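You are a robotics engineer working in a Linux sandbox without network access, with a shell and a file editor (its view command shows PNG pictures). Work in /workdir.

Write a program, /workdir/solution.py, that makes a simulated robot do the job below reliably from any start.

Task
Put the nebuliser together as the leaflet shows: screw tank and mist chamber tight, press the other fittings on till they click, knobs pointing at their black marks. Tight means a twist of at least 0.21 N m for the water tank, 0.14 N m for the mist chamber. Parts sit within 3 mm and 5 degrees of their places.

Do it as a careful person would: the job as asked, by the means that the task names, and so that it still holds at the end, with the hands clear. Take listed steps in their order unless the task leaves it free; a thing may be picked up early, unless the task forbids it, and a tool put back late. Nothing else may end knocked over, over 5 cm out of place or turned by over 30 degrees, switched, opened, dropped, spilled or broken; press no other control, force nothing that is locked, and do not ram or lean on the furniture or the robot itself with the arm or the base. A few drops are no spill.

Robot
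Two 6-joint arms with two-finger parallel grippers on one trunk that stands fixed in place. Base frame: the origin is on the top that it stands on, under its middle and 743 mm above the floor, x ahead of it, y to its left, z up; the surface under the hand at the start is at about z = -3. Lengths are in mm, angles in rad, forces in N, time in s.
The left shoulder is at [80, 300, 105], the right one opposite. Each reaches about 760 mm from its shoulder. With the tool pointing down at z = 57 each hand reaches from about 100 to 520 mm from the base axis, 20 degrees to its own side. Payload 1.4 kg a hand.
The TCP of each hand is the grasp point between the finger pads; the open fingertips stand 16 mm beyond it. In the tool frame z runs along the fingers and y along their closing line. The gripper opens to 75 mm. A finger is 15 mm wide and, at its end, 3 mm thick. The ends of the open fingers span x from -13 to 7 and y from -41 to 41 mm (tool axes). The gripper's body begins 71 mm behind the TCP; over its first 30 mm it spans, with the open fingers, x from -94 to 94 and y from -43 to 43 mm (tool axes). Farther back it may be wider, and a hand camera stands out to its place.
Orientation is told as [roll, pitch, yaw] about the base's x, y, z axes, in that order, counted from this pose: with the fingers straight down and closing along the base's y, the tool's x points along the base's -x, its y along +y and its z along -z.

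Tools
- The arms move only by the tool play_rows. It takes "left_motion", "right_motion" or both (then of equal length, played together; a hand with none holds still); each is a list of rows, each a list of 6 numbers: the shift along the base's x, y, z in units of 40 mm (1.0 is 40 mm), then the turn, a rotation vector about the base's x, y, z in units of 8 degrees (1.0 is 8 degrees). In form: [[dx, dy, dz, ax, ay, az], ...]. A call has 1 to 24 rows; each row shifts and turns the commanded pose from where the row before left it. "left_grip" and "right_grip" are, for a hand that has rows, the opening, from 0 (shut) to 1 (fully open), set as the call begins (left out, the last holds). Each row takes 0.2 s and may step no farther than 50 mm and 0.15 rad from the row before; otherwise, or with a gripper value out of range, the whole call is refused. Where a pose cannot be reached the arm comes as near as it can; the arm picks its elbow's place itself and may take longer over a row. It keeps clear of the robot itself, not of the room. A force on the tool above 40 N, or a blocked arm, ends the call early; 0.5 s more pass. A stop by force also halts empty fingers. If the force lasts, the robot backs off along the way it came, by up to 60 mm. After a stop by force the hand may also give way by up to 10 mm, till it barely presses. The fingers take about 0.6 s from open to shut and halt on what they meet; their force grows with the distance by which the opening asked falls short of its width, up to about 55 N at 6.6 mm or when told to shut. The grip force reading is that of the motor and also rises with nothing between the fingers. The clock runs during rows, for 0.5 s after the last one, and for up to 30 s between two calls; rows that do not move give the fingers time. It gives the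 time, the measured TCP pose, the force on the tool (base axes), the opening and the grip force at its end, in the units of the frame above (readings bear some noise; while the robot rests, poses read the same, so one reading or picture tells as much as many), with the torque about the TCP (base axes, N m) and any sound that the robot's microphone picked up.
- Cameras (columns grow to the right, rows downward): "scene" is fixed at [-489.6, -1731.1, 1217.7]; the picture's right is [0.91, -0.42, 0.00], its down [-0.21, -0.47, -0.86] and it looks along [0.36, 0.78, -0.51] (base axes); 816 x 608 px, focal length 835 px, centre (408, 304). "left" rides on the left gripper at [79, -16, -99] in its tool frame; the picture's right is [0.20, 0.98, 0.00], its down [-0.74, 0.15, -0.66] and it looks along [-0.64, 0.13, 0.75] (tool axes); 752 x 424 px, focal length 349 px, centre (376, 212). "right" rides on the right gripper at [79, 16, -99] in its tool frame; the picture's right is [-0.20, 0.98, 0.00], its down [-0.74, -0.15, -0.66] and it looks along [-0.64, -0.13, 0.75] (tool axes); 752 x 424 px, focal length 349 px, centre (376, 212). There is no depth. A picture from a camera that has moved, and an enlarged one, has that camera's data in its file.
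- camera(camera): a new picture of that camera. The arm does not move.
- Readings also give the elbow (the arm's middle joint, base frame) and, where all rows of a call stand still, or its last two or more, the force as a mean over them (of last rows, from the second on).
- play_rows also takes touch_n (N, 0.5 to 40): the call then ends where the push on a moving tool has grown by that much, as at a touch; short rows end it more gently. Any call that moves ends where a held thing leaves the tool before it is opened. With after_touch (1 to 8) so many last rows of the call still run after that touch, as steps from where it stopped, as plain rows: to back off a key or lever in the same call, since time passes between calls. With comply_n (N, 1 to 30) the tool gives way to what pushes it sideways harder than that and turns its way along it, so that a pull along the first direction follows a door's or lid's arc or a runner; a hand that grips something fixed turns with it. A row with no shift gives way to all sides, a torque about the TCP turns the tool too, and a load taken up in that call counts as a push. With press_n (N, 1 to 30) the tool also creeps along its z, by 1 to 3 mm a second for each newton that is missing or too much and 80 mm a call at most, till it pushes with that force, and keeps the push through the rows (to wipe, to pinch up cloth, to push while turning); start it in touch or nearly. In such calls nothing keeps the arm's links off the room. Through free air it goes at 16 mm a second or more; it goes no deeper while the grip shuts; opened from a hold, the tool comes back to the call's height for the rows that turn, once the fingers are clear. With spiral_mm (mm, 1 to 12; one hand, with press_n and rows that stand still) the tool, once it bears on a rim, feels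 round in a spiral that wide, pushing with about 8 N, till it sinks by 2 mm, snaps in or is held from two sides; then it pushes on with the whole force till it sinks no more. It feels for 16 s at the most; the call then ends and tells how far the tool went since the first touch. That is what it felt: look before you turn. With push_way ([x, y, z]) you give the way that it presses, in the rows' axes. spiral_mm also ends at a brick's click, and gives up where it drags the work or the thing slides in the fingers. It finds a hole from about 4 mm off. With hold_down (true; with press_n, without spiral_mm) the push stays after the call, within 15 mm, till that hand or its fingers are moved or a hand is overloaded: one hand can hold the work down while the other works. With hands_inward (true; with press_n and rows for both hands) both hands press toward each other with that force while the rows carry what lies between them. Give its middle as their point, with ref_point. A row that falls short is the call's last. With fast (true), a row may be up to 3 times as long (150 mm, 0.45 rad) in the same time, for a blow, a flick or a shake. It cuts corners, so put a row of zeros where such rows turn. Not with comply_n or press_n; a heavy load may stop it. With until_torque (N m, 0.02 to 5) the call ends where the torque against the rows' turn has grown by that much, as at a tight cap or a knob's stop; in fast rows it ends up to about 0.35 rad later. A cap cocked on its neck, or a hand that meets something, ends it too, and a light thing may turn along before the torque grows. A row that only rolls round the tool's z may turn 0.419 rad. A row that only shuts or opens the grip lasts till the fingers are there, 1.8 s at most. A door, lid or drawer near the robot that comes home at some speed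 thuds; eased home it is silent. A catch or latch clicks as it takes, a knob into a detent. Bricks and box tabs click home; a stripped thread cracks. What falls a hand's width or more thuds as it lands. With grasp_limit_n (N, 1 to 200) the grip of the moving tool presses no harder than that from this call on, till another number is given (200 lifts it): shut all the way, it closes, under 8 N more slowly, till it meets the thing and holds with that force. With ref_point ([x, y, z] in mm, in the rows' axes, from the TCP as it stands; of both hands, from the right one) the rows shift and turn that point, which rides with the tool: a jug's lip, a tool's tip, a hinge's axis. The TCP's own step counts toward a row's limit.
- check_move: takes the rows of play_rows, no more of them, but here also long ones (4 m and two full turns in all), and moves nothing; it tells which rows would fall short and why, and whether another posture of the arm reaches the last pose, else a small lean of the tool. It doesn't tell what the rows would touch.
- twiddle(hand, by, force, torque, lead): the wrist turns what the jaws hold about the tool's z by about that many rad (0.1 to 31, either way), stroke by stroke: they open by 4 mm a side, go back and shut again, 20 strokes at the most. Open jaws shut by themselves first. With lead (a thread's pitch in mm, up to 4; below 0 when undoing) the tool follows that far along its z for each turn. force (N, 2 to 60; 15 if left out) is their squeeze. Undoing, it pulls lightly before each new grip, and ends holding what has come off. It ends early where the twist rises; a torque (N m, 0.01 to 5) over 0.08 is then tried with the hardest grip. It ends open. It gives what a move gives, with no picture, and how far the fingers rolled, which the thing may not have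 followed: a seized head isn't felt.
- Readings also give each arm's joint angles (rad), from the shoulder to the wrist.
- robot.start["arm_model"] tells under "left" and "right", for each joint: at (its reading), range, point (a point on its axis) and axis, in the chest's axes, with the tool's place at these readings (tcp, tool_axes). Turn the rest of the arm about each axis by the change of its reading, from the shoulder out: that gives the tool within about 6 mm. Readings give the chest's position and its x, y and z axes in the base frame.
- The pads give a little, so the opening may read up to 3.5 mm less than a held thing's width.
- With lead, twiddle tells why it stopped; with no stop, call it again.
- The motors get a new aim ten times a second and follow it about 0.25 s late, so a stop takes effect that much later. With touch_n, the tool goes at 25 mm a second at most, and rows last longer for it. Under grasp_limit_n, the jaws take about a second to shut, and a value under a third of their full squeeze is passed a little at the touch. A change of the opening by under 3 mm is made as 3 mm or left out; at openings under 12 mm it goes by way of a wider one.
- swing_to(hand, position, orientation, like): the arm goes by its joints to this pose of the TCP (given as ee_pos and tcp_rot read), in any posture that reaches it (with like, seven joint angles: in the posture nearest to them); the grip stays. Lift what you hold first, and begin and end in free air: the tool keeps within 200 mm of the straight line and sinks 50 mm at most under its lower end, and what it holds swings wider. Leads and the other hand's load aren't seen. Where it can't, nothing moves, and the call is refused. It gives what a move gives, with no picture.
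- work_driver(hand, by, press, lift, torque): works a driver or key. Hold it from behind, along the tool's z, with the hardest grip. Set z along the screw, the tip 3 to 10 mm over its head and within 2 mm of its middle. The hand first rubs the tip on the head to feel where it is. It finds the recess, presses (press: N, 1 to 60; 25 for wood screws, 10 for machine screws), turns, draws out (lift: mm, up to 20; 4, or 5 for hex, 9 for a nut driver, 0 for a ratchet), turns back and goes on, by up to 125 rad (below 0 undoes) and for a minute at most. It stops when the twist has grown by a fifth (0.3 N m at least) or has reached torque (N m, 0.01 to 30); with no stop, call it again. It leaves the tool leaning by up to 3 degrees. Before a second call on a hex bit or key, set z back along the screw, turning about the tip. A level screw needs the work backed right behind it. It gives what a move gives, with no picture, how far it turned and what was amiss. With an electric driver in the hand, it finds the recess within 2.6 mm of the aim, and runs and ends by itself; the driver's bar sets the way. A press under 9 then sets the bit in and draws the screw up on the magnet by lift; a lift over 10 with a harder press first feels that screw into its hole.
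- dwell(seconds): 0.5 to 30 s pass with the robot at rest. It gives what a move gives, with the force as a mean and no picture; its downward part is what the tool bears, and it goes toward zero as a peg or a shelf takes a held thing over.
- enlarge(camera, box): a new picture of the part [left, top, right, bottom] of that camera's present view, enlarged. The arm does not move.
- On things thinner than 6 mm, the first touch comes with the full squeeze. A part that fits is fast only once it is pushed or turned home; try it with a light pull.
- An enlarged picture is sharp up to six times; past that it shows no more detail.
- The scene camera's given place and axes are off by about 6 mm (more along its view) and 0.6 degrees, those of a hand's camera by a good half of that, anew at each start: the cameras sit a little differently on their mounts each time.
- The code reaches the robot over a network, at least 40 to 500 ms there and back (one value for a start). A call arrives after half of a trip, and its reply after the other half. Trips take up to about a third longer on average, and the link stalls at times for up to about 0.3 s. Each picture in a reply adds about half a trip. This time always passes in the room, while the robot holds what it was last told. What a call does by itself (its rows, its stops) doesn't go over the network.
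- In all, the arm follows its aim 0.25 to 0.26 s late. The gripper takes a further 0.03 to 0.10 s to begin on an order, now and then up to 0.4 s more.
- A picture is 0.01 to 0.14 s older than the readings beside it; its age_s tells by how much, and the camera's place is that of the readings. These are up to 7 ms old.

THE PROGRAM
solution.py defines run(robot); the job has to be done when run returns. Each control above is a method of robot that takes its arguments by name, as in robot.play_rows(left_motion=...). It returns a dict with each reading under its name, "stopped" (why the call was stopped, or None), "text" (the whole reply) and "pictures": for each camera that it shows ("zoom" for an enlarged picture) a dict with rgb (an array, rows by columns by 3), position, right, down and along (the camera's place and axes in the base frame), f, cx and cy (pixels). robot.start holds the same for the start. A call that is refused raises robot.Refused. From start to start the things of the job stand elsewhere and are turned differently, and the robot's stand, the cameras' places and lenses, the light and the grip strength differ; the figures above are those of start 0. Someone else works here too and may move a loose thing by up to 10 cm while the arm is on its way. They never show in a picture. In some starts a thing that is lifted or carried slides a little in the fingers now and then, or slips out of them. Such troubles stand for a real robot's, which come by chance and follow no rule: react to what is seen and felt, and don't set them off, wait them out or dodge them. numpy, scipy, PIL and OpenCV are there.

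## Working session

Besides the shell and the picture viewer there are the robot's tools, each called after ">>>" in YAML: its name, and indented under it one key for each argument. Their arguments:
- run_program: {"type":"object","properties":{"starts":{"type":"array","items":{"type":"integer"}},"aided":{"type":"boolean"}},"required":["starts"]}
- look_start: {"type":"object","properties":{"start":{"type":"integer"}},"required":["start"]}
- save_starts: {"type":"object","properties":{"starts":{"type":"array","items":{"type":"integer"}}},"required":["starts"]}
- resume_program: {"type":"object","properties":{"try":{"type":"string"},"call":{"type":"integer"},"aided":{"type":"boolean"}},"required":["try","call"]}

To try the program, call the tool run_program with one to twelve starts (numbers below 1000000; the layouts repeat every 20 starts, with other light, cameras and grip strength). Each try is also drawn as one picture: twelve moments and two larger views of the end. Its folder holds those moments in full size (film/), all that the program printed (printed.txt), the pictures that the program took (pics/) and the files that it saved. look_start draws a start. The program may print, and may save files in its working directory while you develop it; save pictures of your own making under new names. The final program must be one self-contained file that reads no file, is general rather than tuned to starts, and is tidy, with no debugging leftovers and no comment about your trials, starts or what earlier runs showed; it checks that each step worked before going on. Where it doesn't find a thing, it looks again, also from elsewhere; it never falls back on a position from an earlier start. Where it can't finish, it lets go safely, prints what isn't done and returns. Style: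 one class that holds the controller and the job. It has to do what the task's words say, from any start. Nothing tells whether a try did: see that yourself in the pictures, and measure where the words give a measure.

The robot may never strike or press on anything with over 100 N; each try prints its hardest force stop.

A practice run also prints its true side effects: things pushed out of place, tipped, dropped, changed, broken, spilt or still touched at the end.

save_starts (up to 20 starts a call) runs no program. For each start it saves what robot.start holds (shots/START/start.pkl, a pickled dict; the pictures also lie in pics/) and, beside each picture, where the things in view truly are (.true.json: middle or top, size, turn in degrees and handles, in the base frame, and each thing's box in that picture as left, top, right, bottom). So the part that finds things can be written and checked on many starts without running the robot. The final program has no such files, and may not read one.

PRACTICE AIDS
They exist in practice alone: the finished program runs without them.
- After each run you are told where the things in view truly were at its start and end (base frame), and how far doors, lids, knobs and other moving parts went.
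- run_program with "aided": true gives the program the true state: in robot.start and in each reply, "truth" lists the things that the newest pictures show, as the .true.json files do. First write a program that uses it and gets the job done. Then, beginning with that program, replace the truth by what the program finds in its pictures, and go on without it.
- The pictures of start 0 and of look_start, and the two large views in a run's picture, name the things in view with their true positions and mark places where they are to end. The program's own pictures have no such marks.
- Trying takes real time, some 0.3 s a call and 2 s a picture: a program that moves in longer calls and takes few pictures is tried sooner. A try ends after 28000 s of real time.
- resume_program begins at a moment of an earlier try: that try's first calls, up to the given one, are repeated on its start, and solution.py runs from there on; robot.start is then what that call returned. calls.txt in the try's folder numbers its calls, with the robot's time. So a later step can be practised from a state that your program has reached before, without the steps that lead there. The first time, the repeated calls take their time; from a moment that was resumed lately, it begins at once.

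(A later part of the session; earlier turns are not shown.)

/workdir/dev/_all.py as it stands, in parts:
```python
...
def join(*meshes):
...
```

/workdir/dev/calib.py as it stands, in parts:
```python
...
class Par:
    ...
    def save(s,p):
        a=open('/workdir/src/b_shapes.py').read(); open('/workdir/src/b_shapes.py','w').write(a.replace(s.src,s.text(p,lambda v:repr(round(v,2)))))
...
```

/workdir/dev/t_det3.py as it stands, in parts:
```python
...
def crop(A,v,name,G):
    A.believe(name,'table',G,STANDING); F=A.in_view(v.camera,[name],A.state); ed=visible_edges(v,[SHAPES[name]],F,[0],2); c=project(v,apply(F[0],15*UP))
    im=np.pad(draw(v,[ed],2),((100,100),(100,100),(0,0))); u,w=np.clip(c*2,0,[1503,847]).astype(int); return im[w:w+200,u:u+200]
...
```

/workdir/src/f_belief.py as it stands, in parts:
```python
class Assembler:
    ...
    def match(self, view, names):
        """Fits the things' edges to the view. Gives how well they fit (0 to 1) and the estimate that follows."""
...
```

```bash
cd /workdir && cat src/c_vision.py; cat dev/full.py dev/whole.py dev/build.sh
```

```text
# ---------------------------------------------------------------- pictures

EDGE_NOISE = 2.0  # pixels; more than an edge point's scatter, since neighbours err together
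FAIR_FIT, GOOD_FIT, SURE_FIT = 0.38, 0.45, 0.53


def looks(rgb):
    """Log brightness and two hue values, the latter the same in light and shade."""
    rgb = np.asarray(rgb, np.float32)
    red, green, blue = rgb[..., 0], rgb[..., 1], rgb[..., 2]
    level = (red + green + blue) / 3 + 8
    return np.stack([np.log(level), (red - green) / level, ((red + green) / 2 - blue) / level], -1)


LOOKS = looks(list(PAINTS.values()))
HUE_SLACK = np.float32([{"ground": 0.2, "clear": 0.2, "navy": 0.16, "black": 0.15}.get(name, 0.1) for name in PAINTS])


def develop(picture):
    """A camera's reply as a view with even brightness and no colour cast."""
    rgb = cv2.GaussianBlur(np.asarray(picture["rgb"], np.float32), (0, 0), 0.6)
    pixels = rgb[::6, ::6].reshape(-1, 3)
    level = pixels.mean(1)
    light = pixels[level >= np.percentile(level, 60)]
    cast = np.median(light / (light.mean(1, keepdims=True) + 1e-3), axis=0)
    rgb *= (135 / (np.percentile(level, 92) + 1) / np.maximum(cast, 0.2)).astype(np.float32)
    axes = Rotation.from_matrix(np.array([picture["right"], picture["down"], picture["along"]]).T).as_matrix()
    return SimpleNamespace(rgb=rgb, f=float(picture["f"]), centre=np.array([picture["cx"], picture["cy"]]) - 0.5,
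                           told=pose(picture["position"], axes))


def shrunk(view, factor):
    if factor <= 1:
        return view
    rows, columns = (size // factor for size in view.rgb.shape[:2])
    rgb = cv2.resize(view.rgb[:rows * factor, :columns * factor], (columns, rows), interpolation=cv2.INTER_AREA)
    return SimpleNamespace(rgb=rgb, f=view.f / factor, centre=(view.centre + 0.5) / factor - 0.5)


def project(view, points):
    return view.centre + view.f * points[..., :2] / np.maximum(points[..., 2:], 1)


def inside(view, pixels, margin=0):
    return ((pixels >= margin) & (pixels <= np.array(view.rgb.shape[1::-1]) - 1 - margin)).all(-1)


def sample(image, pixels):
    """The image's values at a table of pixels."""
    return cv2.remap(image, pixels.astype(np.float32), None, cv2.INTER_LINEAR, borderMode=cv2.BORDER_REPLICATE)


def stage(view, meshes, frames):
    """The faces that look toward the camera, of meshes posed in the camera's frame."""
    corners, planes, paints, owners, bodies = [], [], [], [], []
    for index, (mesh, frame) in enumerate(zip(meshes, frames)):
        points, normals = apply(frame, mesh.points), mesh.normals @ inverse(frame[:3, :3])
        offset = (normals * points[mesh.faces[:, 0]]).sum(1)
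        front = offset < -1e-6
        shown = front & (points[mesh.faces, 2].min(1) > 8)
        corners.append(project(view, points)[mesh.faces[shown]])
        planes.append(normals[shown] / offset[shown, None])
        paints.append(mesh.paint[shown])
        owners.append(np.full(shown.sum(), index))
        bodies.append((points, front))
    return SimpleNamespace(corners=np.concatenate(corners), planes=np.concatenate(planes), bodies=bodies,
                           paint=np.concatenate(paints + [[0]]), owner=np.concatenate(owners + [[-1]]))


def first_hit(view, scene, pixels):
    """The nearest face (-1 for none) and its depth at each pixel."""
    low, high = scene.corners.min(1), scene.corners.max(1)
    order = np.argsort(pixels[:, 0])
    columns, rows = pixels[order].T
    begin = np.searchsorted(columns, low[:, 0])
    face, rank = spread(np.searchsorted(columns, high[:, 0]) - begin)
    ray = begin[face] + rank
    near = (rows[ray] >= low[face, 1]) & (rows[ray] <= high[face, 1])
    face, ray = face[near], order[ray[near]]
    arms = scene.corners[face] - pixels[ray, None]
    ahead = np.roll(arms, -1, axis=1)
    within = (arms[..., 0] * ahead[..., 1] - arms[..., 1] * ahead[..., 0] <= 1e-6).all(1)
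    face, ray = face[within], ray[within]
    plane = scene.planes[face]
    depth = 1 / np.maximum((plane[:, :2] * (pixels[ray] - view.centre)).sum(1) / view.f + plane[:, 2], 1e-6)
    back_to_front = np.argsort(-depth)
    nearest, distance = np.full(len(pixels), -1), np.full(len(pixels), np.inf)
    nearest[ray[back_to_front]], distance[ray[back_to_front]] = face[back_to_front], depth[back_to_front]
    return nearest, distance


def visible_edges(view, meshes, frames, wanted, gap, margin=3):
    """Points every `gap` pixels on the edges that the wanted meshes show, with the paint on both sides."""
    scene = stage(view, meshes, frames)
    found = []
    for index in wanted:
        mesh, (points, front) = meshes[index], scene.bodies[index]
        one, other = front[mesh.edges[:, 2]], front[mesh.edges[:, 3]]
        drawn = ((one != other) | (mesh.sharp & one)) & (points[mesh.edges[:, :2], 2].min(1) > 15)
        edges = mesh.edges[drawn]
        run = project(view, points[edges[:, 1]]) - project(view, points[edges[:, 0]])
        length = norm(run, axis=1)
        ends = np.cumsum(length)
        marks = np.arange(gap / 2, length.sum() - 1e-6, gap)
        edge = np.searchsorted(ends, marks)
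        share = ((ends[edge] - marks) / length[edge])[:, None]
        local = share * mesh.points[edges[edge, 0]] + (1 - share) * mesh.points[edges[edge, 1]]
        sides = edges[edge, 2:].T
        border = (one != other)[drawn][edge] | (sides[0] == sides[1]) | (mesh.paint[sides[0]] != mesh.paint[sides[1]])
        found.append((np.full(len(edge), index), local, apply(frames[index], local),
                      unit_length(run[edge, ::-1] * [1, -1]), border))
    body, local, point, normal, border = (np.concatenate(column) for column in zip(*found))
    pixel = project(view, point)
    keep = np.flatnonzero(inside(view, pixel, margin))
    probes = pixel[keep] + np.array([0, -1.5, 1.5])[:, None, None] * normal[keep]
    face, depth = (value.reshape(3, -1) for value in first_hit(view, scene, probes.reshape(-1, 2)))
    seen = depth[0] > point[keep, 2] - 0.6
    keep, paint = keep[seen], scene.paint[face[1:, seen]]
    bold = (paint[0] != paint[1]) & border[keep]
    if bold.any():
        clear = bold | (cKDTree(pixel[keep[bold]]).query(pixel[keep])[0] > 4.5)
        keep, paint = keep[clear], paint[:, clear]
    return SimpleNamespace(body=body[keep], local=local[keep], point=point[keep], pixel=pixel[keep],
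                           normal=normal[keep], paint=paint)


def hue_match(seen, paint):
    """How well (0 to 1) a hue suits a paint, which may look paler or deeper than it is."""
    red, yellow = LOOKS[paint, 1], LOOKS[paint, 2]
    depth = np.clip((seen[..., 1] * red + seen[..., 2] * yellow) / (red ** 2 + yellow ** 2 + 1e-6), 0.45, 1.4)
    miss = (seen[..., 1] - depth * red) ** 2 + (seen[..., 2] - depth * yellow) ** 2
    slack = HUE_SLACK[paint] + 0.22 * depth * np.hypot(red, yellow)
    return 1 / (1 + (miss / (2 * slack ** 2)) ** 2)


def edge_match(before, after, paint):
    """How well (0 to 1) the looks on the two sides of edges suit their paints."""
    first, second = paint[0][:, None], paint[1][:, None]
    step, wanted = after - before, LOOKS[second] - LOOKS[first]
    hue = np.hypot(wanted[..., 1], wanted[..., 2])
    by_hue, by_light = hue > 0.3, abs(wanted[..., 0]) > 0.75
    hue_step = (step[..., 1] * wanted[..., 1] + step[..., 2] * wanted[..., 2]) * (by_hue / (hue ** 2 + 1e-6))
    light_step = step[..., 0] * (by_light / (wanted[..., 0] + 1e-6))
    right_way = np.where(by_hue | by_light, np.clip(3 * np.maximum(hue_step, light_step), 0.04, 1), 0.8)
    return right_way * (0.1 + 0.9 * hue_match(before, first)) * (0.1 + 0.9 * hue_match(after, second))


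def edge_scores(image, pixels, normals, paint):
    """How much the image of looks has the expected edge at each of a table of pixels."""
    across, along = 1.2 * normals, normals[..., ::-1] * np.float32([1.2, -1.2])
    before, after = sample(image, pixels - across), sample(image, pixels + across)
    step, skew = after - before, sample(image, pixels + along) - sample(image, pixels - along)
    contrast, skew = (np.einsum("...k,...k", change, change) for change in (step, skew))
    return edge_match(before, after, paint) * contrast / (contrast + 6 * skew + 0.008)


def telling(edges):
    """Weights of edge points; those between two paints count most."""
    return np.where(edges.paint[0] != edges.paint[1], 1.0, 0.3).astype(np.float32)


def find_edges(view, edges, reach):
    """The likeliest places of each edge point along its normal: offsets and their weights."""
    offsets = np.arange(-reach - 3, reach + 4)
    line = edges.pixel[:, None] + offsets[:, None] * edges.normal[:, None]
    tangent = edges.normal[:, None, ::-1] * [1, -1]
    strips = [sample(view.rgb, line + side * tangent) for side in (-1.5, 0, 1.5)]
    profile, skew = sum(strips) / 3, (strips[2] - strips[0]) * 2 / 9
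    skew = norm(skew[:, 2:-4] + skew[:, 3:-3] + skew[:, 4:-2], axis=2)
    slope = norm(profile[:, 2:] - profile[:, :-2], axis=2)
    left, middle, right = slope[:, 1:-3], slope[:, 2:-2], slope[:, 3:-1]
    peak = (middle >= left) & (middle > right)
    place = offsets[3:-3] + np.clip((right - left) / (2 * (2 * middle - left - right) + 1e-6), -0.5, 0.5)
    seen = looks(profile)
    weight = peak * edge_match(seen[:, 1:-5], seen[:, 5:-1], edges.paint) * middle ** 2 / (middle ** 2 + 100)
    weight *= np.exp(-(skew / (0.35 * middle + 2)) ** 2)
    best = np.argsort(-weight, axis=1)[:, :4]
    return np.take_along_axis(place, best, 1), np.take_along_axis(weight, best, 1)


def edge_slopes(view, edges, slopes, directions):
    """Pixels that each edge point goes along its direction for a unit change of each unknown."""
    x, y, z = edges.point.T
    pull = np.c_[directions, -(directions[:, 0] * x + directions[:, 1] * y) / z] * (view.f / z)[:, None]
    lever = (pull[:, :, None] * np.c_[edges.local, np.ones(len(z))][:, None]).reshape(-1, 12)
    result = np.zeros((len(z), slopes.shape[0]))
    for body in np.unique(edges.body):
        own = edges.body == body
        result[own] = lever[own] @ slopes[:, body, :3].reshape(-1, 12).T
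    return result


def widened(scores):
    """Score maps in which every ridge is a pixel broader on each side."""
    return np.maximum(scores, 0.85 * cv2.dilate(scores.reshape(-1, scores.shape[-1]), None).reshape(scores.shape))


def edge_flow(view, edges, slopes):
    """Pixels that each edge point goes along the columns and the rows for a unit change of each unknown."""
    return np.array([edge_slopes(view, edges, slopes, np.tile(way, (len(edges.body), 1))) for way in np.eye(2)])


def search_edges(view, edges, slopes, drawn_at, random):
    """The likeliest unknowns. Many guesses climb the edge scores, which sharpen as fewer guesses are left."""
    some = np.linspace(0, len(edges.body) - 1, min(len(edges.body), 200)).astype(int)
    flow, weights = edge_flow(view, edges, slopes)[:, some].astype(np.float32), telling(edges)[some]
    reach = int(min(3.5 * norm(flow, axis=2).mean(1).max() + 2, 36))
    shifts = np.mgrid[-reach:reach + 1, -reach:reach + 1].reshape(2, -1).T
    maps = edge_scores(looks(view.rgb), np.float32(edges.pixel[some, None] + shifts), np.float32(edges.normal[some, None]),
                       edges.paint[:, some]).reshape(len(some), 2 * reach + 1, -1)
    maps = [np.pad(maps.astype(np.float32), ((0, 0), (4, 4), (4, 4)))]
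    for _ in range(3):
        maps.append(widened(maps[-1]))
    side = maps[0].shape[1]

    def rating(guesses, blur):
        column, row = np.clip(flow @ np.float32(guesses - drawn_at).T + side / 2, 0, side - 1).astype(np.int32)
        scores = maps[blur].take((np.arange(len(some), dtype=np.int32)[:, None] * side + column) * side + row)
        return weights @ scores / weights.sum() - 0.002 * (guesses ** 2).sum(1)

    across = np.einsum("nk,knu->nu", edges.normal[some], flow)
    stiffness, modes = np.linalg.eigh(across.T @ across / len(some))
    guesses = drawn_at * random.random((6000, 1)) + 1.2 * random.normal(size=(6000, len(slopes)))
    scores = rating(guesses, 3)
    for blur, count in ((3, 300), (2, 200), (2, 120), (1, 80), (1, 50), (1, 30), (0, 20), (0, 10)):
        steps = random.normal(size=(count, 3000 // count, len(slopes))) / np.sqrt(3 + 3 * stiffness / (blur + 0.6) ** 2)
        steps[:, 0] = 0
        tried = guesses[np.argsort(-scores)[:count], None] + steps @ modes.T
        scores = rating(tried.reshape(-1, len(slopes)), blur).reshape(count, -1)
        guesses, scores = tried[np.arange(count), scores.argmax(1)], scores.max(1)
    return guesses[scores.argmax()]


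def snap_edges(view, edges, slopes, guess, noise):
    """Draws the edges onto those of the picture nearby. Gives the unknowns, their information and the quality."""
    places, weights = find_edges(view, edges, 5)
    slope, step = edge_slopes(view, edges, slopes, edges.normal), np.zeros(len(guess))
    for blur in (2.0, 1.5, 1.2, 1.0, 0.8, 0.7, 0.7):
        near = weights * np.exp(-0.5 * ((places - (slope @ step)[:, None]) / blur) ** 2)
        total = near.sum(1)
        aim, trust = (near * places).sum(1) / (total + 1e-9), total / (total + 0.12)
        weighted = slope.T * trust / noise ** 2
        certainty = np.eye(len(guess)) + weighted @ slope
        step = np.linalg.solve(certainty, weighted @ aim - guess)
    quality = trust @ telling(edges) / (telling(edges).sum() + 2)
    return SimpleNamespace(guess=guess + step, certainty=certainty, quality=quality)


def fit_edges(view, edges_at, slopes):
    """Fits unknowns of unit variance from coarse to fine, anew from each result till two agree."""
    guess, random = np.zeros(len(slopes)), np.random.default_rng(0)
    edges = edges_at(guess, view, 5)
    fits = [SimpleNamespace(guess=guess, certainty=np.eye(len(guess)), quality=0.0)]
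    if len(edges.body) < 8:
        return fits[0]
    doubt = np.sqrt((edge_slopes(view, edges, slopes, edges.normal) ** 2).sum(1).mean())
    coarse = int(np.clip(min(max(doubt / 3, 2), np.ptp(edges.pixel, axis=0).mean() / 45), 1, 6))
    levels = [shrunk(view, factor) for factor in [coarse] + [2] * (coarse > 2) + [1, 1]]
    while len(fits) < 3 or (len(fits) < 5 and norm(fits[-1].guess - fits[-2].guess) > 0.3):
        edges = edges_at(guess, levels[0], 1.5)
        if len(edges.body) < 8:
            break
        guess = search_edges(levels[0], edges, slopes, guess, random)
        for level in levels:
            edges = edges_at(guess, level, 3 if level is view else 2)
            if len(edges.body) < 8:
                break
            fit = snap_edges(level, edges, slopes, guess, EDGE_NOISE * level.f / view.f)
            guess = fit.guess
        fits.append(fit if len(edges.body) >= 8 else fits[0])
    return max(fits, key=lambda fit: fit.quality - 0.002 * fit.guess @ fit.guess)


def scanner(view, hidden):
    """A function that rates edges (0 to 1) at each of many shifts in space, by the pixels that aren't hidden."""
    image, free = looks(view.rgb), 1 - cv2.dilate(hidden, None, iterations=2, borderValue=1)
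    pixels = np.float32(np.indices(free.shape)[::-1].transpose(1, 2, 0))

    @cache
    def scores(direction, before, after):
        normal = np.float32([np.cos(direction * np.pi / 8), np.sin(direction * np.pi / 8)])
        return widened(np.float32(edge_scores(image, pixels, normal, np.array([[before], [after]])) * free))

    def rate(edges, shifts):
        some = np.linspace(0, len(edges.body) - 1, min(len(edges.body), 90)).astype(int)
        spots = project(view, np.float32(edges.point[some, None]) + np.float32(shifts)) + 0.5
        column, row = np.clip(spots, 0, pixels[-1, -1]).astype(int).transpose(2, 0, 1)
        directions = np.round(np.arctan2(*edges.normal[some].T[::-1]) * 8 / np.pi).astype(int) % 16
        found = [scores(*kind).take(spot) for *kind, spot in zip(directions, *edges.paint[:, some], row * free.shape[1] + column)]
        return np.average(found, axis=0, weights=telling(edges)[some])

    return rate


import glob,pickle,json,time
for _f in sorted(glob.glob('/workdir/src/*.py')): _s=globals().get('_s','')+open(_f).read()
for _a,_b in [('certainty, quality=quality)','certainty, quality=quality, edges=setattr(edges,"W",trust) or edges)'),('quality=0.0)','quality=0.0, edges=edges)'),
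  ('- learnt)','- learnt, surprise=norm(fit.guess), edges=fit.edges)'),('turned_by += max(gained, 0.02)',"turned_by += max(gained, 0.02); self.note('turn %.3f %s' % (gained, easy), hand, name, np.degrees(turned_by))")]:
    assert _s.count(_a)==1,_a; _s=_s.replace(_a,_b)
open('/workdir/dev/_all.py','w').write(_s)
exec(compile(_s,'/workdir/dev/_all.py','exec'))
from util import sheet,runlog
np.set_printoptions(suppress=True,linewidth=170)
def draw(view,Es,scale=1):
    im=(255*np.clip(view.rgb/200,0,1)**.7).astype(np.uint8)
    if scale!=1: im=cv2.resize(im,None,fx=scale,fy=scale,interpolation=cv2.INTER_AREA if scale<1 else cv2.INTER_CUBIC)
    for E in Es:
        for p,w in zip(E.pixel,getattr(E,'W',np.ones(len(E.body)))):
            u,v=np.round((p+.5)*scale-.5).astype(int); im[v:v+1+(scale>=1),u:u+1+(scale>=1)]=(255,255,0) if w>0.4 else (255,0,0)
    return im
def shot(n): return pickle.load(open(f'/workdir/shots/{n}/start.pkl','rb'))
import sys; sys.path.insert(0,'/workdir/dev')
from harness import *
def run(robot):
    A=Dev(robot); t=time.time()
    try: A.assemble()
    except Exception: traceback.print_exc(file=sys.stdout)
    print('real',time.time()-t,'cpu',time.process_time(),' '*2500)
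#!/bin/bash
cat /workdir/src/*.py > /workdir/solution.py
```

View /workdir/runs/035_start60/film.png

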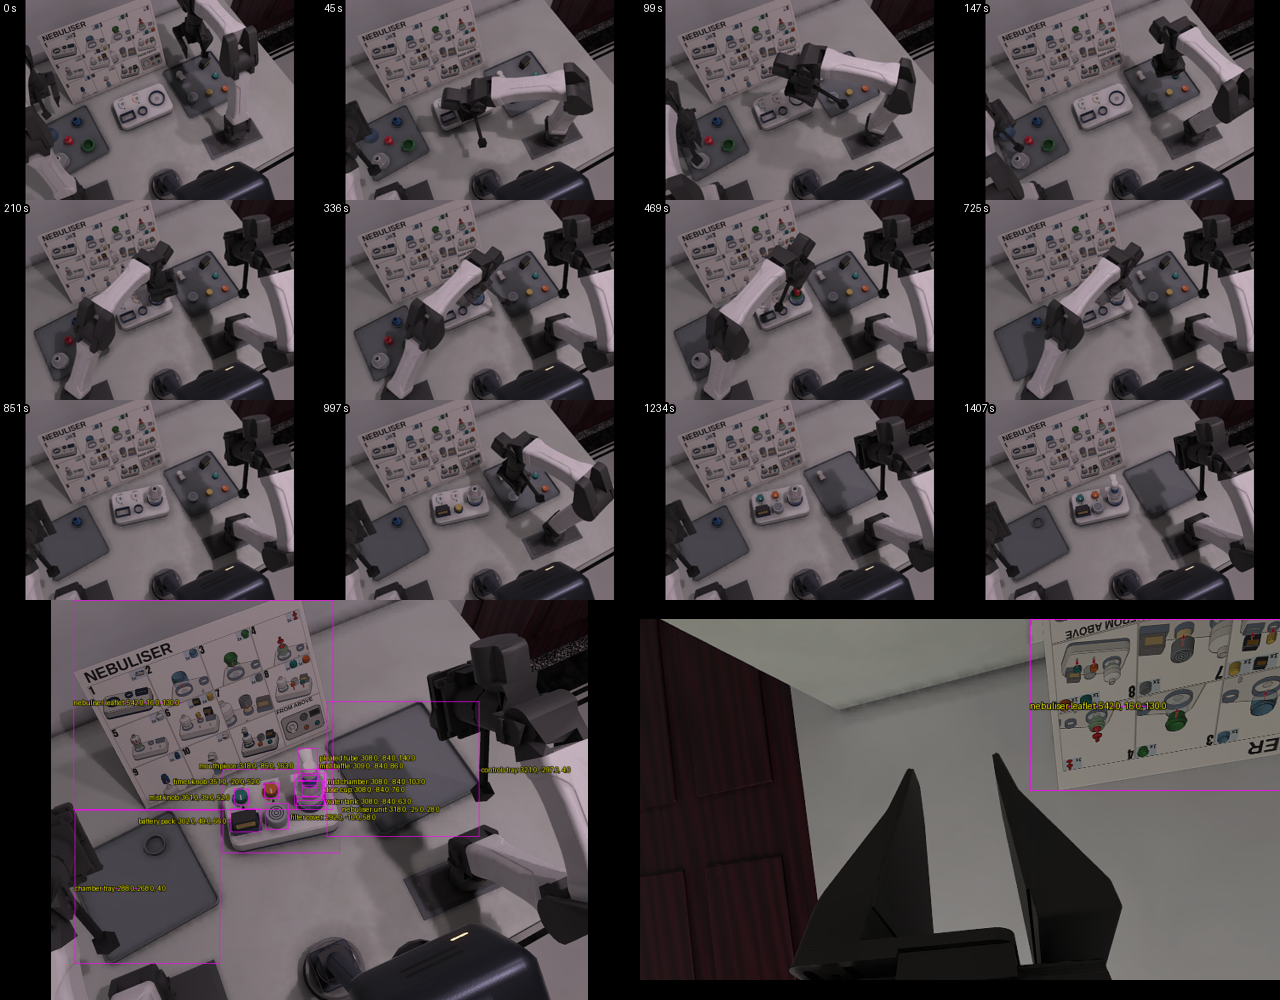

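```bash
cd /workdir && head -5 runs/035_start60/calls.txt | cut -c1-200; ls runs/035_start60/pics | wc -l; ls runs/035_start60/pics | head -8; cat dev/harness.py; cat dev/sum.py; cat dev/q.sh dev/p.sh; du -sh runs; df -h . | tail -1
```

```text
1 1.0 s swing_to
2 4.4 s play_rows
3 4.7 s camera
4 11.4 s play_rows
5 11.7 s camera
218
000_left.json
000_left.png
000_right.json
000_right.png
000_scene.json
000_scene.png
003_left.json
003_left.png
import sys,os,copy,traceback
from full import *
class Spy:
    def __init__(s,robot): s.r=robot; s.start=robot.start; s.Refused=robot.Refused; s.n=0; s.truth={}; s.fresh=[]; s.upd(robot.start); s.said=set(); s.last=None
    def upd(s,o):
        if o.get('truth'): s.fresh=[t['name'] for t in o['truth']]
        for t in o.get('truth') or []: s.truth[t['name'].replace('nebuliser unit','unit')]=t
    def __getattr__(s,k):
        f=getattr(s.r,k)
        def g(**kw):
            s.n+=1; o=f(**kw); s.upd(o); s.last=o
            if k not in('camera','enlarge'):
                ex=[l for l in o['text'].split('\n') if l.strip() and not l.startswith(('left_','right_','chest','time_s')) and 'allow a turn' not in l]
                if ex or o['stopped']: print(f'   #{s.n}',o['stopped'],ex)
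            return o
        return g
def truepose(t,s=1):
    R=rot_z(np.radians(t['yaw'])); c=np.array([*t['centre'][:2],t['centre'][2]-t['size'][2]/2])
    if t['name']=='mouthpiece': c=c+R@[0,10.6*t['size'][1]/50.6,0]
    return pose(c,R)
def rr(x,n=1): return np.round(np.asarray(x,float),n).tolist()
class Dev(Assembler):
    verbose=True
    def __init__(s,robot,resume=None):
        spy=Spy(robot); s.logf=open('log.pkl','wb')
        if resume:
            d=pickle.load(open(resume,'rb')); spy.start=d.pop('_start'); spy.n=d.pop('_n'); spy.truth={**d.pop('_truth'),**spy.truth}
            super().__init__(spy); s.__dict__.update(d)
        else: super().__init__(spy)
    def snap(s): return {k:v for k,v in s.__dict__.items() if k not in('robot','logf')}|{'reading':{k:v for k,v in s.reading.items() if k!='pictures'}}
    def log(s,kind,**kw): pickle.dump(dict(kind=kind,n=s.robot.n,**kw),s.logf); s.logf.flush()
    def mark(s,tag):
        pickle.dump(s.snap()|dict(_start=s.robot.start,_n=s.robot.n,_truth=s.robot.truth),open(f'mark_{s.robot.n}.pkl','wb')); print(f'== {tag} @{s.robot.n} t={s.reading["time_s"]}')
    def picture(s,camera,points=None):
        v=super().picture(camera,points); v.n=s.robot.n; v.meta={k:x for k,x in list(s.robot.last['pictures'].values())[0].items() if k!='rgb'}
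        s.log('pic',meta=v.meta,camera=camera,snap=s.snap(),truth=s.robot.truth)
        return v
    def match(s,view,names):
        m=super().match(view,names)
        s.log('match',pic=getattr(view,'n',0),meta=getattr(view,'meta',None),camera=view.camera,names=names,snap=s.snap(),q=m.quality,sur=m.surprise,truth=s.robot.truth)
        if s.verbose: print(f'   fit #{getattr(view,"n",0)}',view.camera,[n if isinstance(n,str) else 'f' for n in names][:3],'q %.2f s %.1f'%(m.quality,m.surprise))
        return m
    def play(s,hand,commands,*a,**k):
        c0=s.command[hand]; m0=s.motors[hand]; r=super().play(hand,commands,*a,**k)
        s.log('play',hand=hand,c0=c0,m0=m0,commands=commands,m1=s.motors[hand],reading={k:v for k,v in s.reading.items() if k.startswith((hand,'time','stopped'))})
        return r
    def detect(s,view,name):
        r=super().detect(view,name); t=s.robot.truth.get(name)
        if r:
            d=inverse(truepose(t))@s.frame(name) if t else pose([999,0,0]); y=np.degrees(turn_of(d[:3,:3])[2])*(name=='unit' or PARTS[name].keyed)
            print('  found' if norm(d[:2,3])<(45 if name=='unit' else 20) and abs(y)<12 else 'FALSE',name,'#%d'%s.robot.n,rr(d[:3,3],0),rr(y))
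        return r
    def note(s,tag,h,name,x):
        o=s.reading; print('    ',tag,rr(x,0),rr(s.off_seat(name)[:3,3]),'F',o[h+'_force'],'Tz',o[h+'_torque'][2],'w',o[h+'_gripper_width'])
    def bear_down(s,h,line,force):
        r=super().bear_down(h,line,force)
        for n in s.carried_by(h): s.note('press',h,n,force)
        return r
    def plan(s,name):
        t=time.time(); l=super().plan(name); print('  plan',name,l.hand,'cost',rr(l.cost,2),'tilt',rr(np.degrees(np.arccos(-l.grasp[2,2]))),'w',rr(l.width),'relay' if l.goal is not None else '',rr(time.time()-t),'s'); return l
    def line_up(s,h,name,spin):
        super().line_up(h,name,spin); print('  ALIGN',name,'err',s.err(name),*s.where(name)[:6]); s.log('align',name=name,err=s.err(name),where=s.where(name))
    def attempt(s,name):
        s.mark('attempt '+name); r=super().attempt(name); o=s.off_seat(name)
        print('  END',name,r,*s.where(name),'| seen',rr(o[:3,3]),rr(np.degrees(turn_of(o[:3,:3])))); s.log('end',name=name,ok=r,where=s.where(name),seen=o); return r
    def err(s,name,to='unit'):
        t=s.robot.truth
        if name not in t or to not in t: return None
        a=inverse(s.frame(to))@s.frame(name); b=inverse(truepose(t[to]))@truepose(t[name]); h=[0,0,t[name]['size'][2]/2]
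        return rr(s.frame(to)[:3,:3]@(apply(a,h)-apply(b,h)))+[rr(np.degrees(np.arccos(min(1,a[2,2])))),t[name].get('tilt')]+([rr(np.degrees(turn_of(a[:3,:3]@b[:3,:3].T)[2]))] if PARTS[name].keyed else [])
    def where(s,name):
        t=s.robot.truth; k=t['unit']['size'][0]/230; b=inverse(truepose(t['unit']))@truepose(t[name])
        return 'off seat',rr(b[:3,3]/k-PARTS[name].seat),'yaw',rr(np.degrees(turn_of(b[:3,:3])[2])),'tilt',t[name].get('tilt'),'unit',t['unit']['centre'][:2],t['unit']['yaw']
def readlog(run):
    out=[]
    with open(f'/workdir/runs/{run}/log.pkl','rb') as f:
        try:
            while 1: out.append(pickle.load(f))
        except EOFError: return out
import sys,glob,re
short=lambda s:{'timer knob':'timer','mist knob':'mistk','battery pack':'batt'}.get(s,s.split()[-1][:6])
for d in sorted(glob.glob(f'/workdir/runs/{int(sys.argv[1]):03d}_*'),key=lambda d:int(d.split('start')[1])):
    if len(sys.argv)>2 and d.split('start')[1] not in sys.argv[2:]: continue
    out=[]; n=al=0; relay=False
    for l in open(d+'/printed.txt').read().split('\n'):
        if l.startswith('== attempt'): n=re.search(r'@(\d+)',l).group(1); al=0; relay=False
        elif l.startswith('  plan'): relay='relay' in l
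        elif l.startswith('  ALIGN'): al+=1
        elif l.startswith('  END'):
            nm,ok,off,yaw,tilt=re.match(r'  END (.*?) (True|False) off seat (\[.*?\]) yaw (\S+) tilt (\S+)',l).groups(); off=eval(off); s=short(nm)
            if relay: s='>'
            elif ok=='False': s+=f'@{n} FAIL{off}'
            else:
                if max(map(abs,off))>1.6 or int(tilt)>2: s+=f'{off}t{tilt}'
                if s[:4] in('time','mist','batt','mout'): s+=f'({float(yaw):.0f})'
            out.append(s+(f'*{al}@{n}' if al>1 else ''))
        elif l.startswith('   #'):
            if 'torque grew' not in l and 'heard: snap' not in l: out.append('{'+re.sub(r"None|\[|\]|'",'',l.strip())[:90]+'}')
        elif l.strip() and not l.startswith(' '): out.append(f'\n    <@{n} '+l.replace('; trying again','').split('. Not fitted')[0].strip()[:100]+'>' if not l.startswith('real') else 'R%d C%d'%tuple(float(x) for x in l.split()[1:4:2]))
    print(d.split('/')[-1],' '.join(out).replace(', ',' '))
#!/bin/bash
# q.sh RUN CALL [lines]: the log with fits from an attempt on
sed -n "/^== attempt.*@$2 /,\$p" /workdir/runs/$1/printed.txt | grep -v -e '^     turn' -e 'torque grew' | sed "s/, / /g; s/'water tank' 'dose cup'/+/; s/^ *//" | cut -c1-${W:-130} | head -${3:-30}
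#!/bin/bash
# p.sh RUN [from-pattern] [lines]: the log without fits
grep -v -e '^   fit' -e 'torque grew' -e '^== over' -e "${X:-^     turn}" /workdir/runs/$1/printed.txt | sed -n "/${2:-.}/,\$p" | cut -c1-${W:-150} | sed 's/, / /g' | head -${3:-70}
5.2G	runs
/dev/vda        252G  6.7G   75G   9% /
```

```bash
cd /workdir && python - <<'E'
from PIL import Image
import glob
fs=sorted(glob.glob('runs/035_start60/film/*.png'))
ims=[Image.open(f) for f in fs]
print(ims[0].size)
W=Image.new('RGB',(4*330,2*260))
for k,i in enumerate([0,3,4,5,6,7,8,11]):
    W.paste(ims[i].crop((270,190,520,390)).resize((330,260)),(k%4*330,k//4*260))
W.save('pics/t.png')
E
```

```text
(640, 400)
```

View /workdir/pics/t.png

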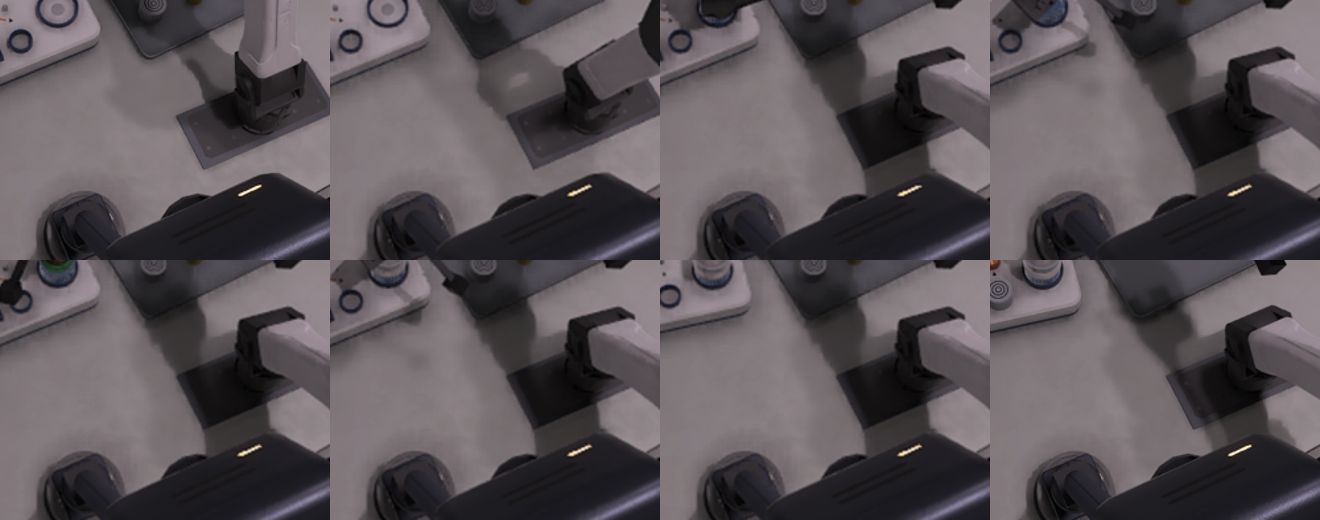

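```bash
cd /workdir && awk '$2>600 && $2<860' runs/035_start60/calls.txt | awk '{printf "%s:%s:%s ", $1,$2,substr($4,1,4)}'; echo; cat dev/resume.sh; for r in 034_start10 034_start11 034_start13; do echo $r; grep -B7 -h 'END mist chamber' runs/$r/printed.txt | grep turn | cut -c1-110; done
```

```text
273:604.0:play 274:605.2:play 275:606.2:swin 276:608.2:play 277:609.4:play 278:610.4:swin 279:612.4:play 280:613.6:play 281:615.2:play 282:620.9:play 283:622.5:play 284:624.3:play 285:625.9:play 286:628.1:play 287:630.6:play 288:632.6:play 289:639.9:play 290:645.9:play 291:647.1:play 292:648.1:swin 293:650.1:play 294:651.6:play 295:652.6:swin 296:654.6:play 297:656.0:play 298:657.0:swin 299:659.0:play 300:665.6:play 301:666.8:play 302:668.5:play 303:674.2:play 304:675.1:play 305:677.7:play 306:679.7:play 307:688.1:play 308:692.7:play 309:693.7:swin 310:695.7:play 311:697.1:play 312:698.1:swin 313:700.1:play 314:701.5:play 315:702.5:swin 316:704.5:play 317:710.1:play 318:713.1:play 319:714.3:play 320:716.1:play 321:721.7:play 322:722.7:play 323:725.3:play 324:727.3:play 325:732.9:play 326:738.5:play 327:740.0:play 328:741.0:swin 329:743.0:play 330:750.8:play 331:751.8:swin 332:753.0:play 333:754.8:play 334:758.2:play 335:759.8:play 336:761.8:play 337:764.4:play 338:766.4:play 339:771.0:play 340:772.0:swin 341:774.0:play 342:775.4:play 343:776.4:swin 344:778.4:play 345:779.9:play 346:780.8:swin 347:782.8:play 348:785.4:play 349:786.6:play 350:788.4:play 351:794.0:play 352:795.0:play 353:797.6:play 354:799.6:play 355:805.6:play 356:812.0:play 357:814.0:play 358:816.0:play 359:818.0:play 360:820.0:play 361:822.0:play 362:824.0:play 363:826.0:play 364:828.2:play 365:830.4:play 366:832.6:play 367:834.8:play 368:837.0:play 369:839.2:play 370:840.4:play 371:842.2:play 372:844.8:play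 373:845.1:enla 374:851.0:play 375:852.1:swin 376:855.2:play 377:855.5:enla 378:859.2:play 379:859.5:enla 
#!/bin/bash
# resume.sh RUN CALL firstpart [lastpart]: writes a solution.py that goes on from a mark
cat > /workdir/solution.py <<PY
import sys; sys.path.insert(0,'/workdir/dev')
from harness import *
def run(robot):
    A=Dev(robot,'/workdir/runs/$1/mark_$2.pkl'); t=time.time(); names=list(PARTS)
    a=[i for i,n in enumerate(names) if '$3' in n][0]; b=[i for i,n in enumerate(names) if '${4:-mouth}' in n][0]
    try:
        for n in names[a:b+1]: A.fit_part(n)
    except Exception: traceback.print_exc(file=sys.stdout)
    print('real',time.time()-t,'cpu',time.process_time(),' '*2500)
PY
034_start10
     turn 0.048 False 600.0 [-0.5, 0.1, -1.0] F [-2.8, 2.0, 0.5] Tz 0.32 w 59.5
     turn 0.034 False 602.0 [-0.6, 0.1, -0.8] F [-1.9, -0.7, 2.4] Tz 0.54 w 59.5
     turn 0.002 False 603.0 [-0.6, 0.2, -0.9] F [-1.7, -0.4, 2.0] Tz 0.79 w 59.5
034_start11
     turn 0.486 True 482.0 [-0.1, 0.9, -1.5] F [-0.7, -0.5, 0.7] Tz 0.04 w 54.7
     turn 0.014 False 484.0 [-0.1, 1.6, -2.5] F [-4.3, 0.3, 2.8] Tz 0.76 w 54.7
034_start13
     turn 0.036 False 453.0 [-0.4, -0.3, 0.4] F [-4.7, -1.1, 4.2] Tz 0.53 w 54.3
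     turn 0.033 False 455.0 [-0.6, -1.4, 0.3] F [-3.7, 1.2, 3.1] Tz 0.62 w 54.1
     turn 0.003 False 456.0 [-0.6, -1.4, 0.3] F [-2.8, -1.9, 2.5] Tz 0.8 w 54.1
```

```bash
cd /workdir && cat > dev/tw.py <<'E'
import sys,glob,re
for pat in sys.argv[1:]:
  for d in sorted(glob.glob(f'/workdir/runs/{pat}*')):
    seq=[]
    for l in open(d+'/printed.txt'):
        m=re.match(r'\s+turn (\S+) (True|False) (\S+) .* Tz (\S+)',l)
        if m: seq.append((float(m[1]),m[2]=='True',float(m[3]),float(m[4])))
        elif l.startswith('  END') and seq:
            tail=[]
            for g,e,t,z in seq[::-1]:
                if t<seq[-1][2]-32: break
                tail.append(f'{"e" if e else ""}{g*1000:.0f}/{z*100:.0f}')
            early=[(g,z) for g,e,t,z in seq if t<seq[-1][2]-32 and not e and (g<0.05 or z>0.3)]
            print(d.split('/')[-1][1:3],d.split('start')[1],l.split()[2][:4],int(seq[-1][2]),' '.join(tail[::-1]),'| early',' '.join(f'{g*1000:.0f}/{z*100:.0f}' for g,z in early)); seq=[]
E
python dev/tw.py 033 034
```

```text
34 10 tank 344 e616/11 e354/42 42/43 42/40 44/44 14/77 | early 
34 10 cham 603 e594/26 50/24 49/31 48/32 34/54 2/79 | early 
34 11 tank 367 e444/5 50/27 52/33 54/44 48/45 44/45 49/50 48/49 13/91 | early 
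34 11 cham 484 76/18 e486/4 14/76 | early 
34 12 tank 303 e593/28 55/29 48/35 51/43 44/44 43/42 43/45 5/88 | early 
34 12 cham 561 e550/-7 57/24 59/28 57/33 51/30 43/59 5/87 | early 
34 13 tank 308 e529/-3 34/43 45/47 44/40 36/42 19/58 3/83 | early 
34 13 cham 456 e349/28 52/33 53/33 51/33 36/53 33/62 3/80 | early 
34 15 tank 422 66/16 e539/91 6/85 | early 
34 15 cham 486 e588/35 20/68 16/74 | early 
34 18 tank 393 e239/2 64/28 58/35 52/33 54/39 45/40 46/39 39/55 10/80 | early 
34 18 cham 615 e615/13 e539/81 3/86 | early 
34 54 tank 356 55/17 e516/104 -1/82 | early 
34 54 cham 543 76/9 e3/-6 69/12 e12/-4 72/18 e198/29 50/29 51/31 36/62 14/73 | early 
34 56 tank 323 e450/-2 40/39 41/46 39/42 24/60 9/78 | early 
34 56 cham 452 70/12 e466/0 22/75 13/82 | early 
34 57 tank 405 71/7 e520/102 8/74 | early 
34 57 cham 571 e345/28 57/28 58/32 49/34 54/36 31/69 4/84 | early 
34 59 tank 344 e257/3 58/28 52/37 57/33 45/43 47/43 49/43 40/43 12/78 | early 
34 59 cham 571 e602/21 e248/89 43/64 32/74 16/89 | early 
```

```bash
cd /workdir && for d in runs/033_* runs/034_*; do echo -n "${d#runs/} "; grep -h -E 'END (water tank|dose cup|mist baffle|air filter) True' $d/printed.txt | sed -E 's/  END \S+ (\S+) True off seat (\[[^]]*\]) yaw \S+ tilt (\S+).*/\1\2t\3/; s/, / /g' | tr '\n' ' '; echo; done; awk 'length>120 {print FILENAME": "FNR}' src/*.py
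```

```text
033_start50 
033_start51 
033_start52 
033_start53 
033_start54 
033_start55 
033_start56 
033_start57 
033_start58 
033_start59 
034_start10 tank[-0.6 0.1 0.2]t0 cup[-0.1 0.9 0.8]t0 baffle[-0.9 1.4 0.7]t0 filter[0.0 -1.7 0.2]t0 
034_start11 tank[-0.6 -0.0 -0.1]t0 cup[-0.9 0.9 -0.4]t0 baffle[0.0 1.3 0.3]t0 filter[0.8 0.1 -0.6]t0 
034_start12 tank[0.3 0.1 0.4]t0 cup[0.3 0.1 0.5]t0 baffle[-1.0 0.6 0.9]t0 filter[-0.2 -1.4 0.8]t0 
034_start13 tank[0.0 0.8 1.6]t0 cup[-0.8 1.5 1.1]t0 baffle[-1.5 2.3 0.7]t0 filter[0.0 0.1 1.1]t0 
034_start15 tank[-0.2 -0.4 -0.3]t0 cup[-0.2 -0.4 -0.1]t0 baffle[1.2 -1.0 -0.4]t0 filter[-0.7 0.9 -0.9]t0 
034_start18 tank[-0.6 0.7 -0.4]t0 cup[-0.6 0.7 0.5]t0 baffle[0.2 0.0 0.1]t0 filter[-0.9 0.4 -0.9]t0 
034_start54 tank[-0.1 0.1 -0.1]t0 cup[0.9 0.2 0.2]t0 baffle[2.1 -0.6 0.2]t0 filter[0.7 0.5 -0.1]t0 
034_start56 tank[0.3 -0.8 0.5]t0 cup[0.3 -0.8 1.1]t0 baffle[-0.9 0.0 0.2]t0 filter[0.2 0.6 -0.0]t0 
034_start57 tank[-0.0 0.5 0.6]t0 cup[-0.2 -0.5 0.5]t0 baffle[0.7 -1.7 0.1]t0 filter[-0.1 1.4 0.1]t0 
034_start59 tank[0.5 0.1 0.9]t0 cup[0.5 0.1 1.2]t0 baffle[0.6 1.5 1.2]t0 filter[-0.3 1.2 0.4]t0 
src/b_shapes.py: 4
src/b_shapes.py: 46
src/c_vision.py: 209
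src/c_vision.py: 289
src/f_belief.py: 170
src/g_motion.py: 108
src/g_motion.py: 126
src/g_motion.py: 154
src/g_motion.py: 158
src/i_job.py: 28
src/i_job.py: 39
src/i_job.py: 156
src/i_job.py: 267
src/i_job.py: 294
```

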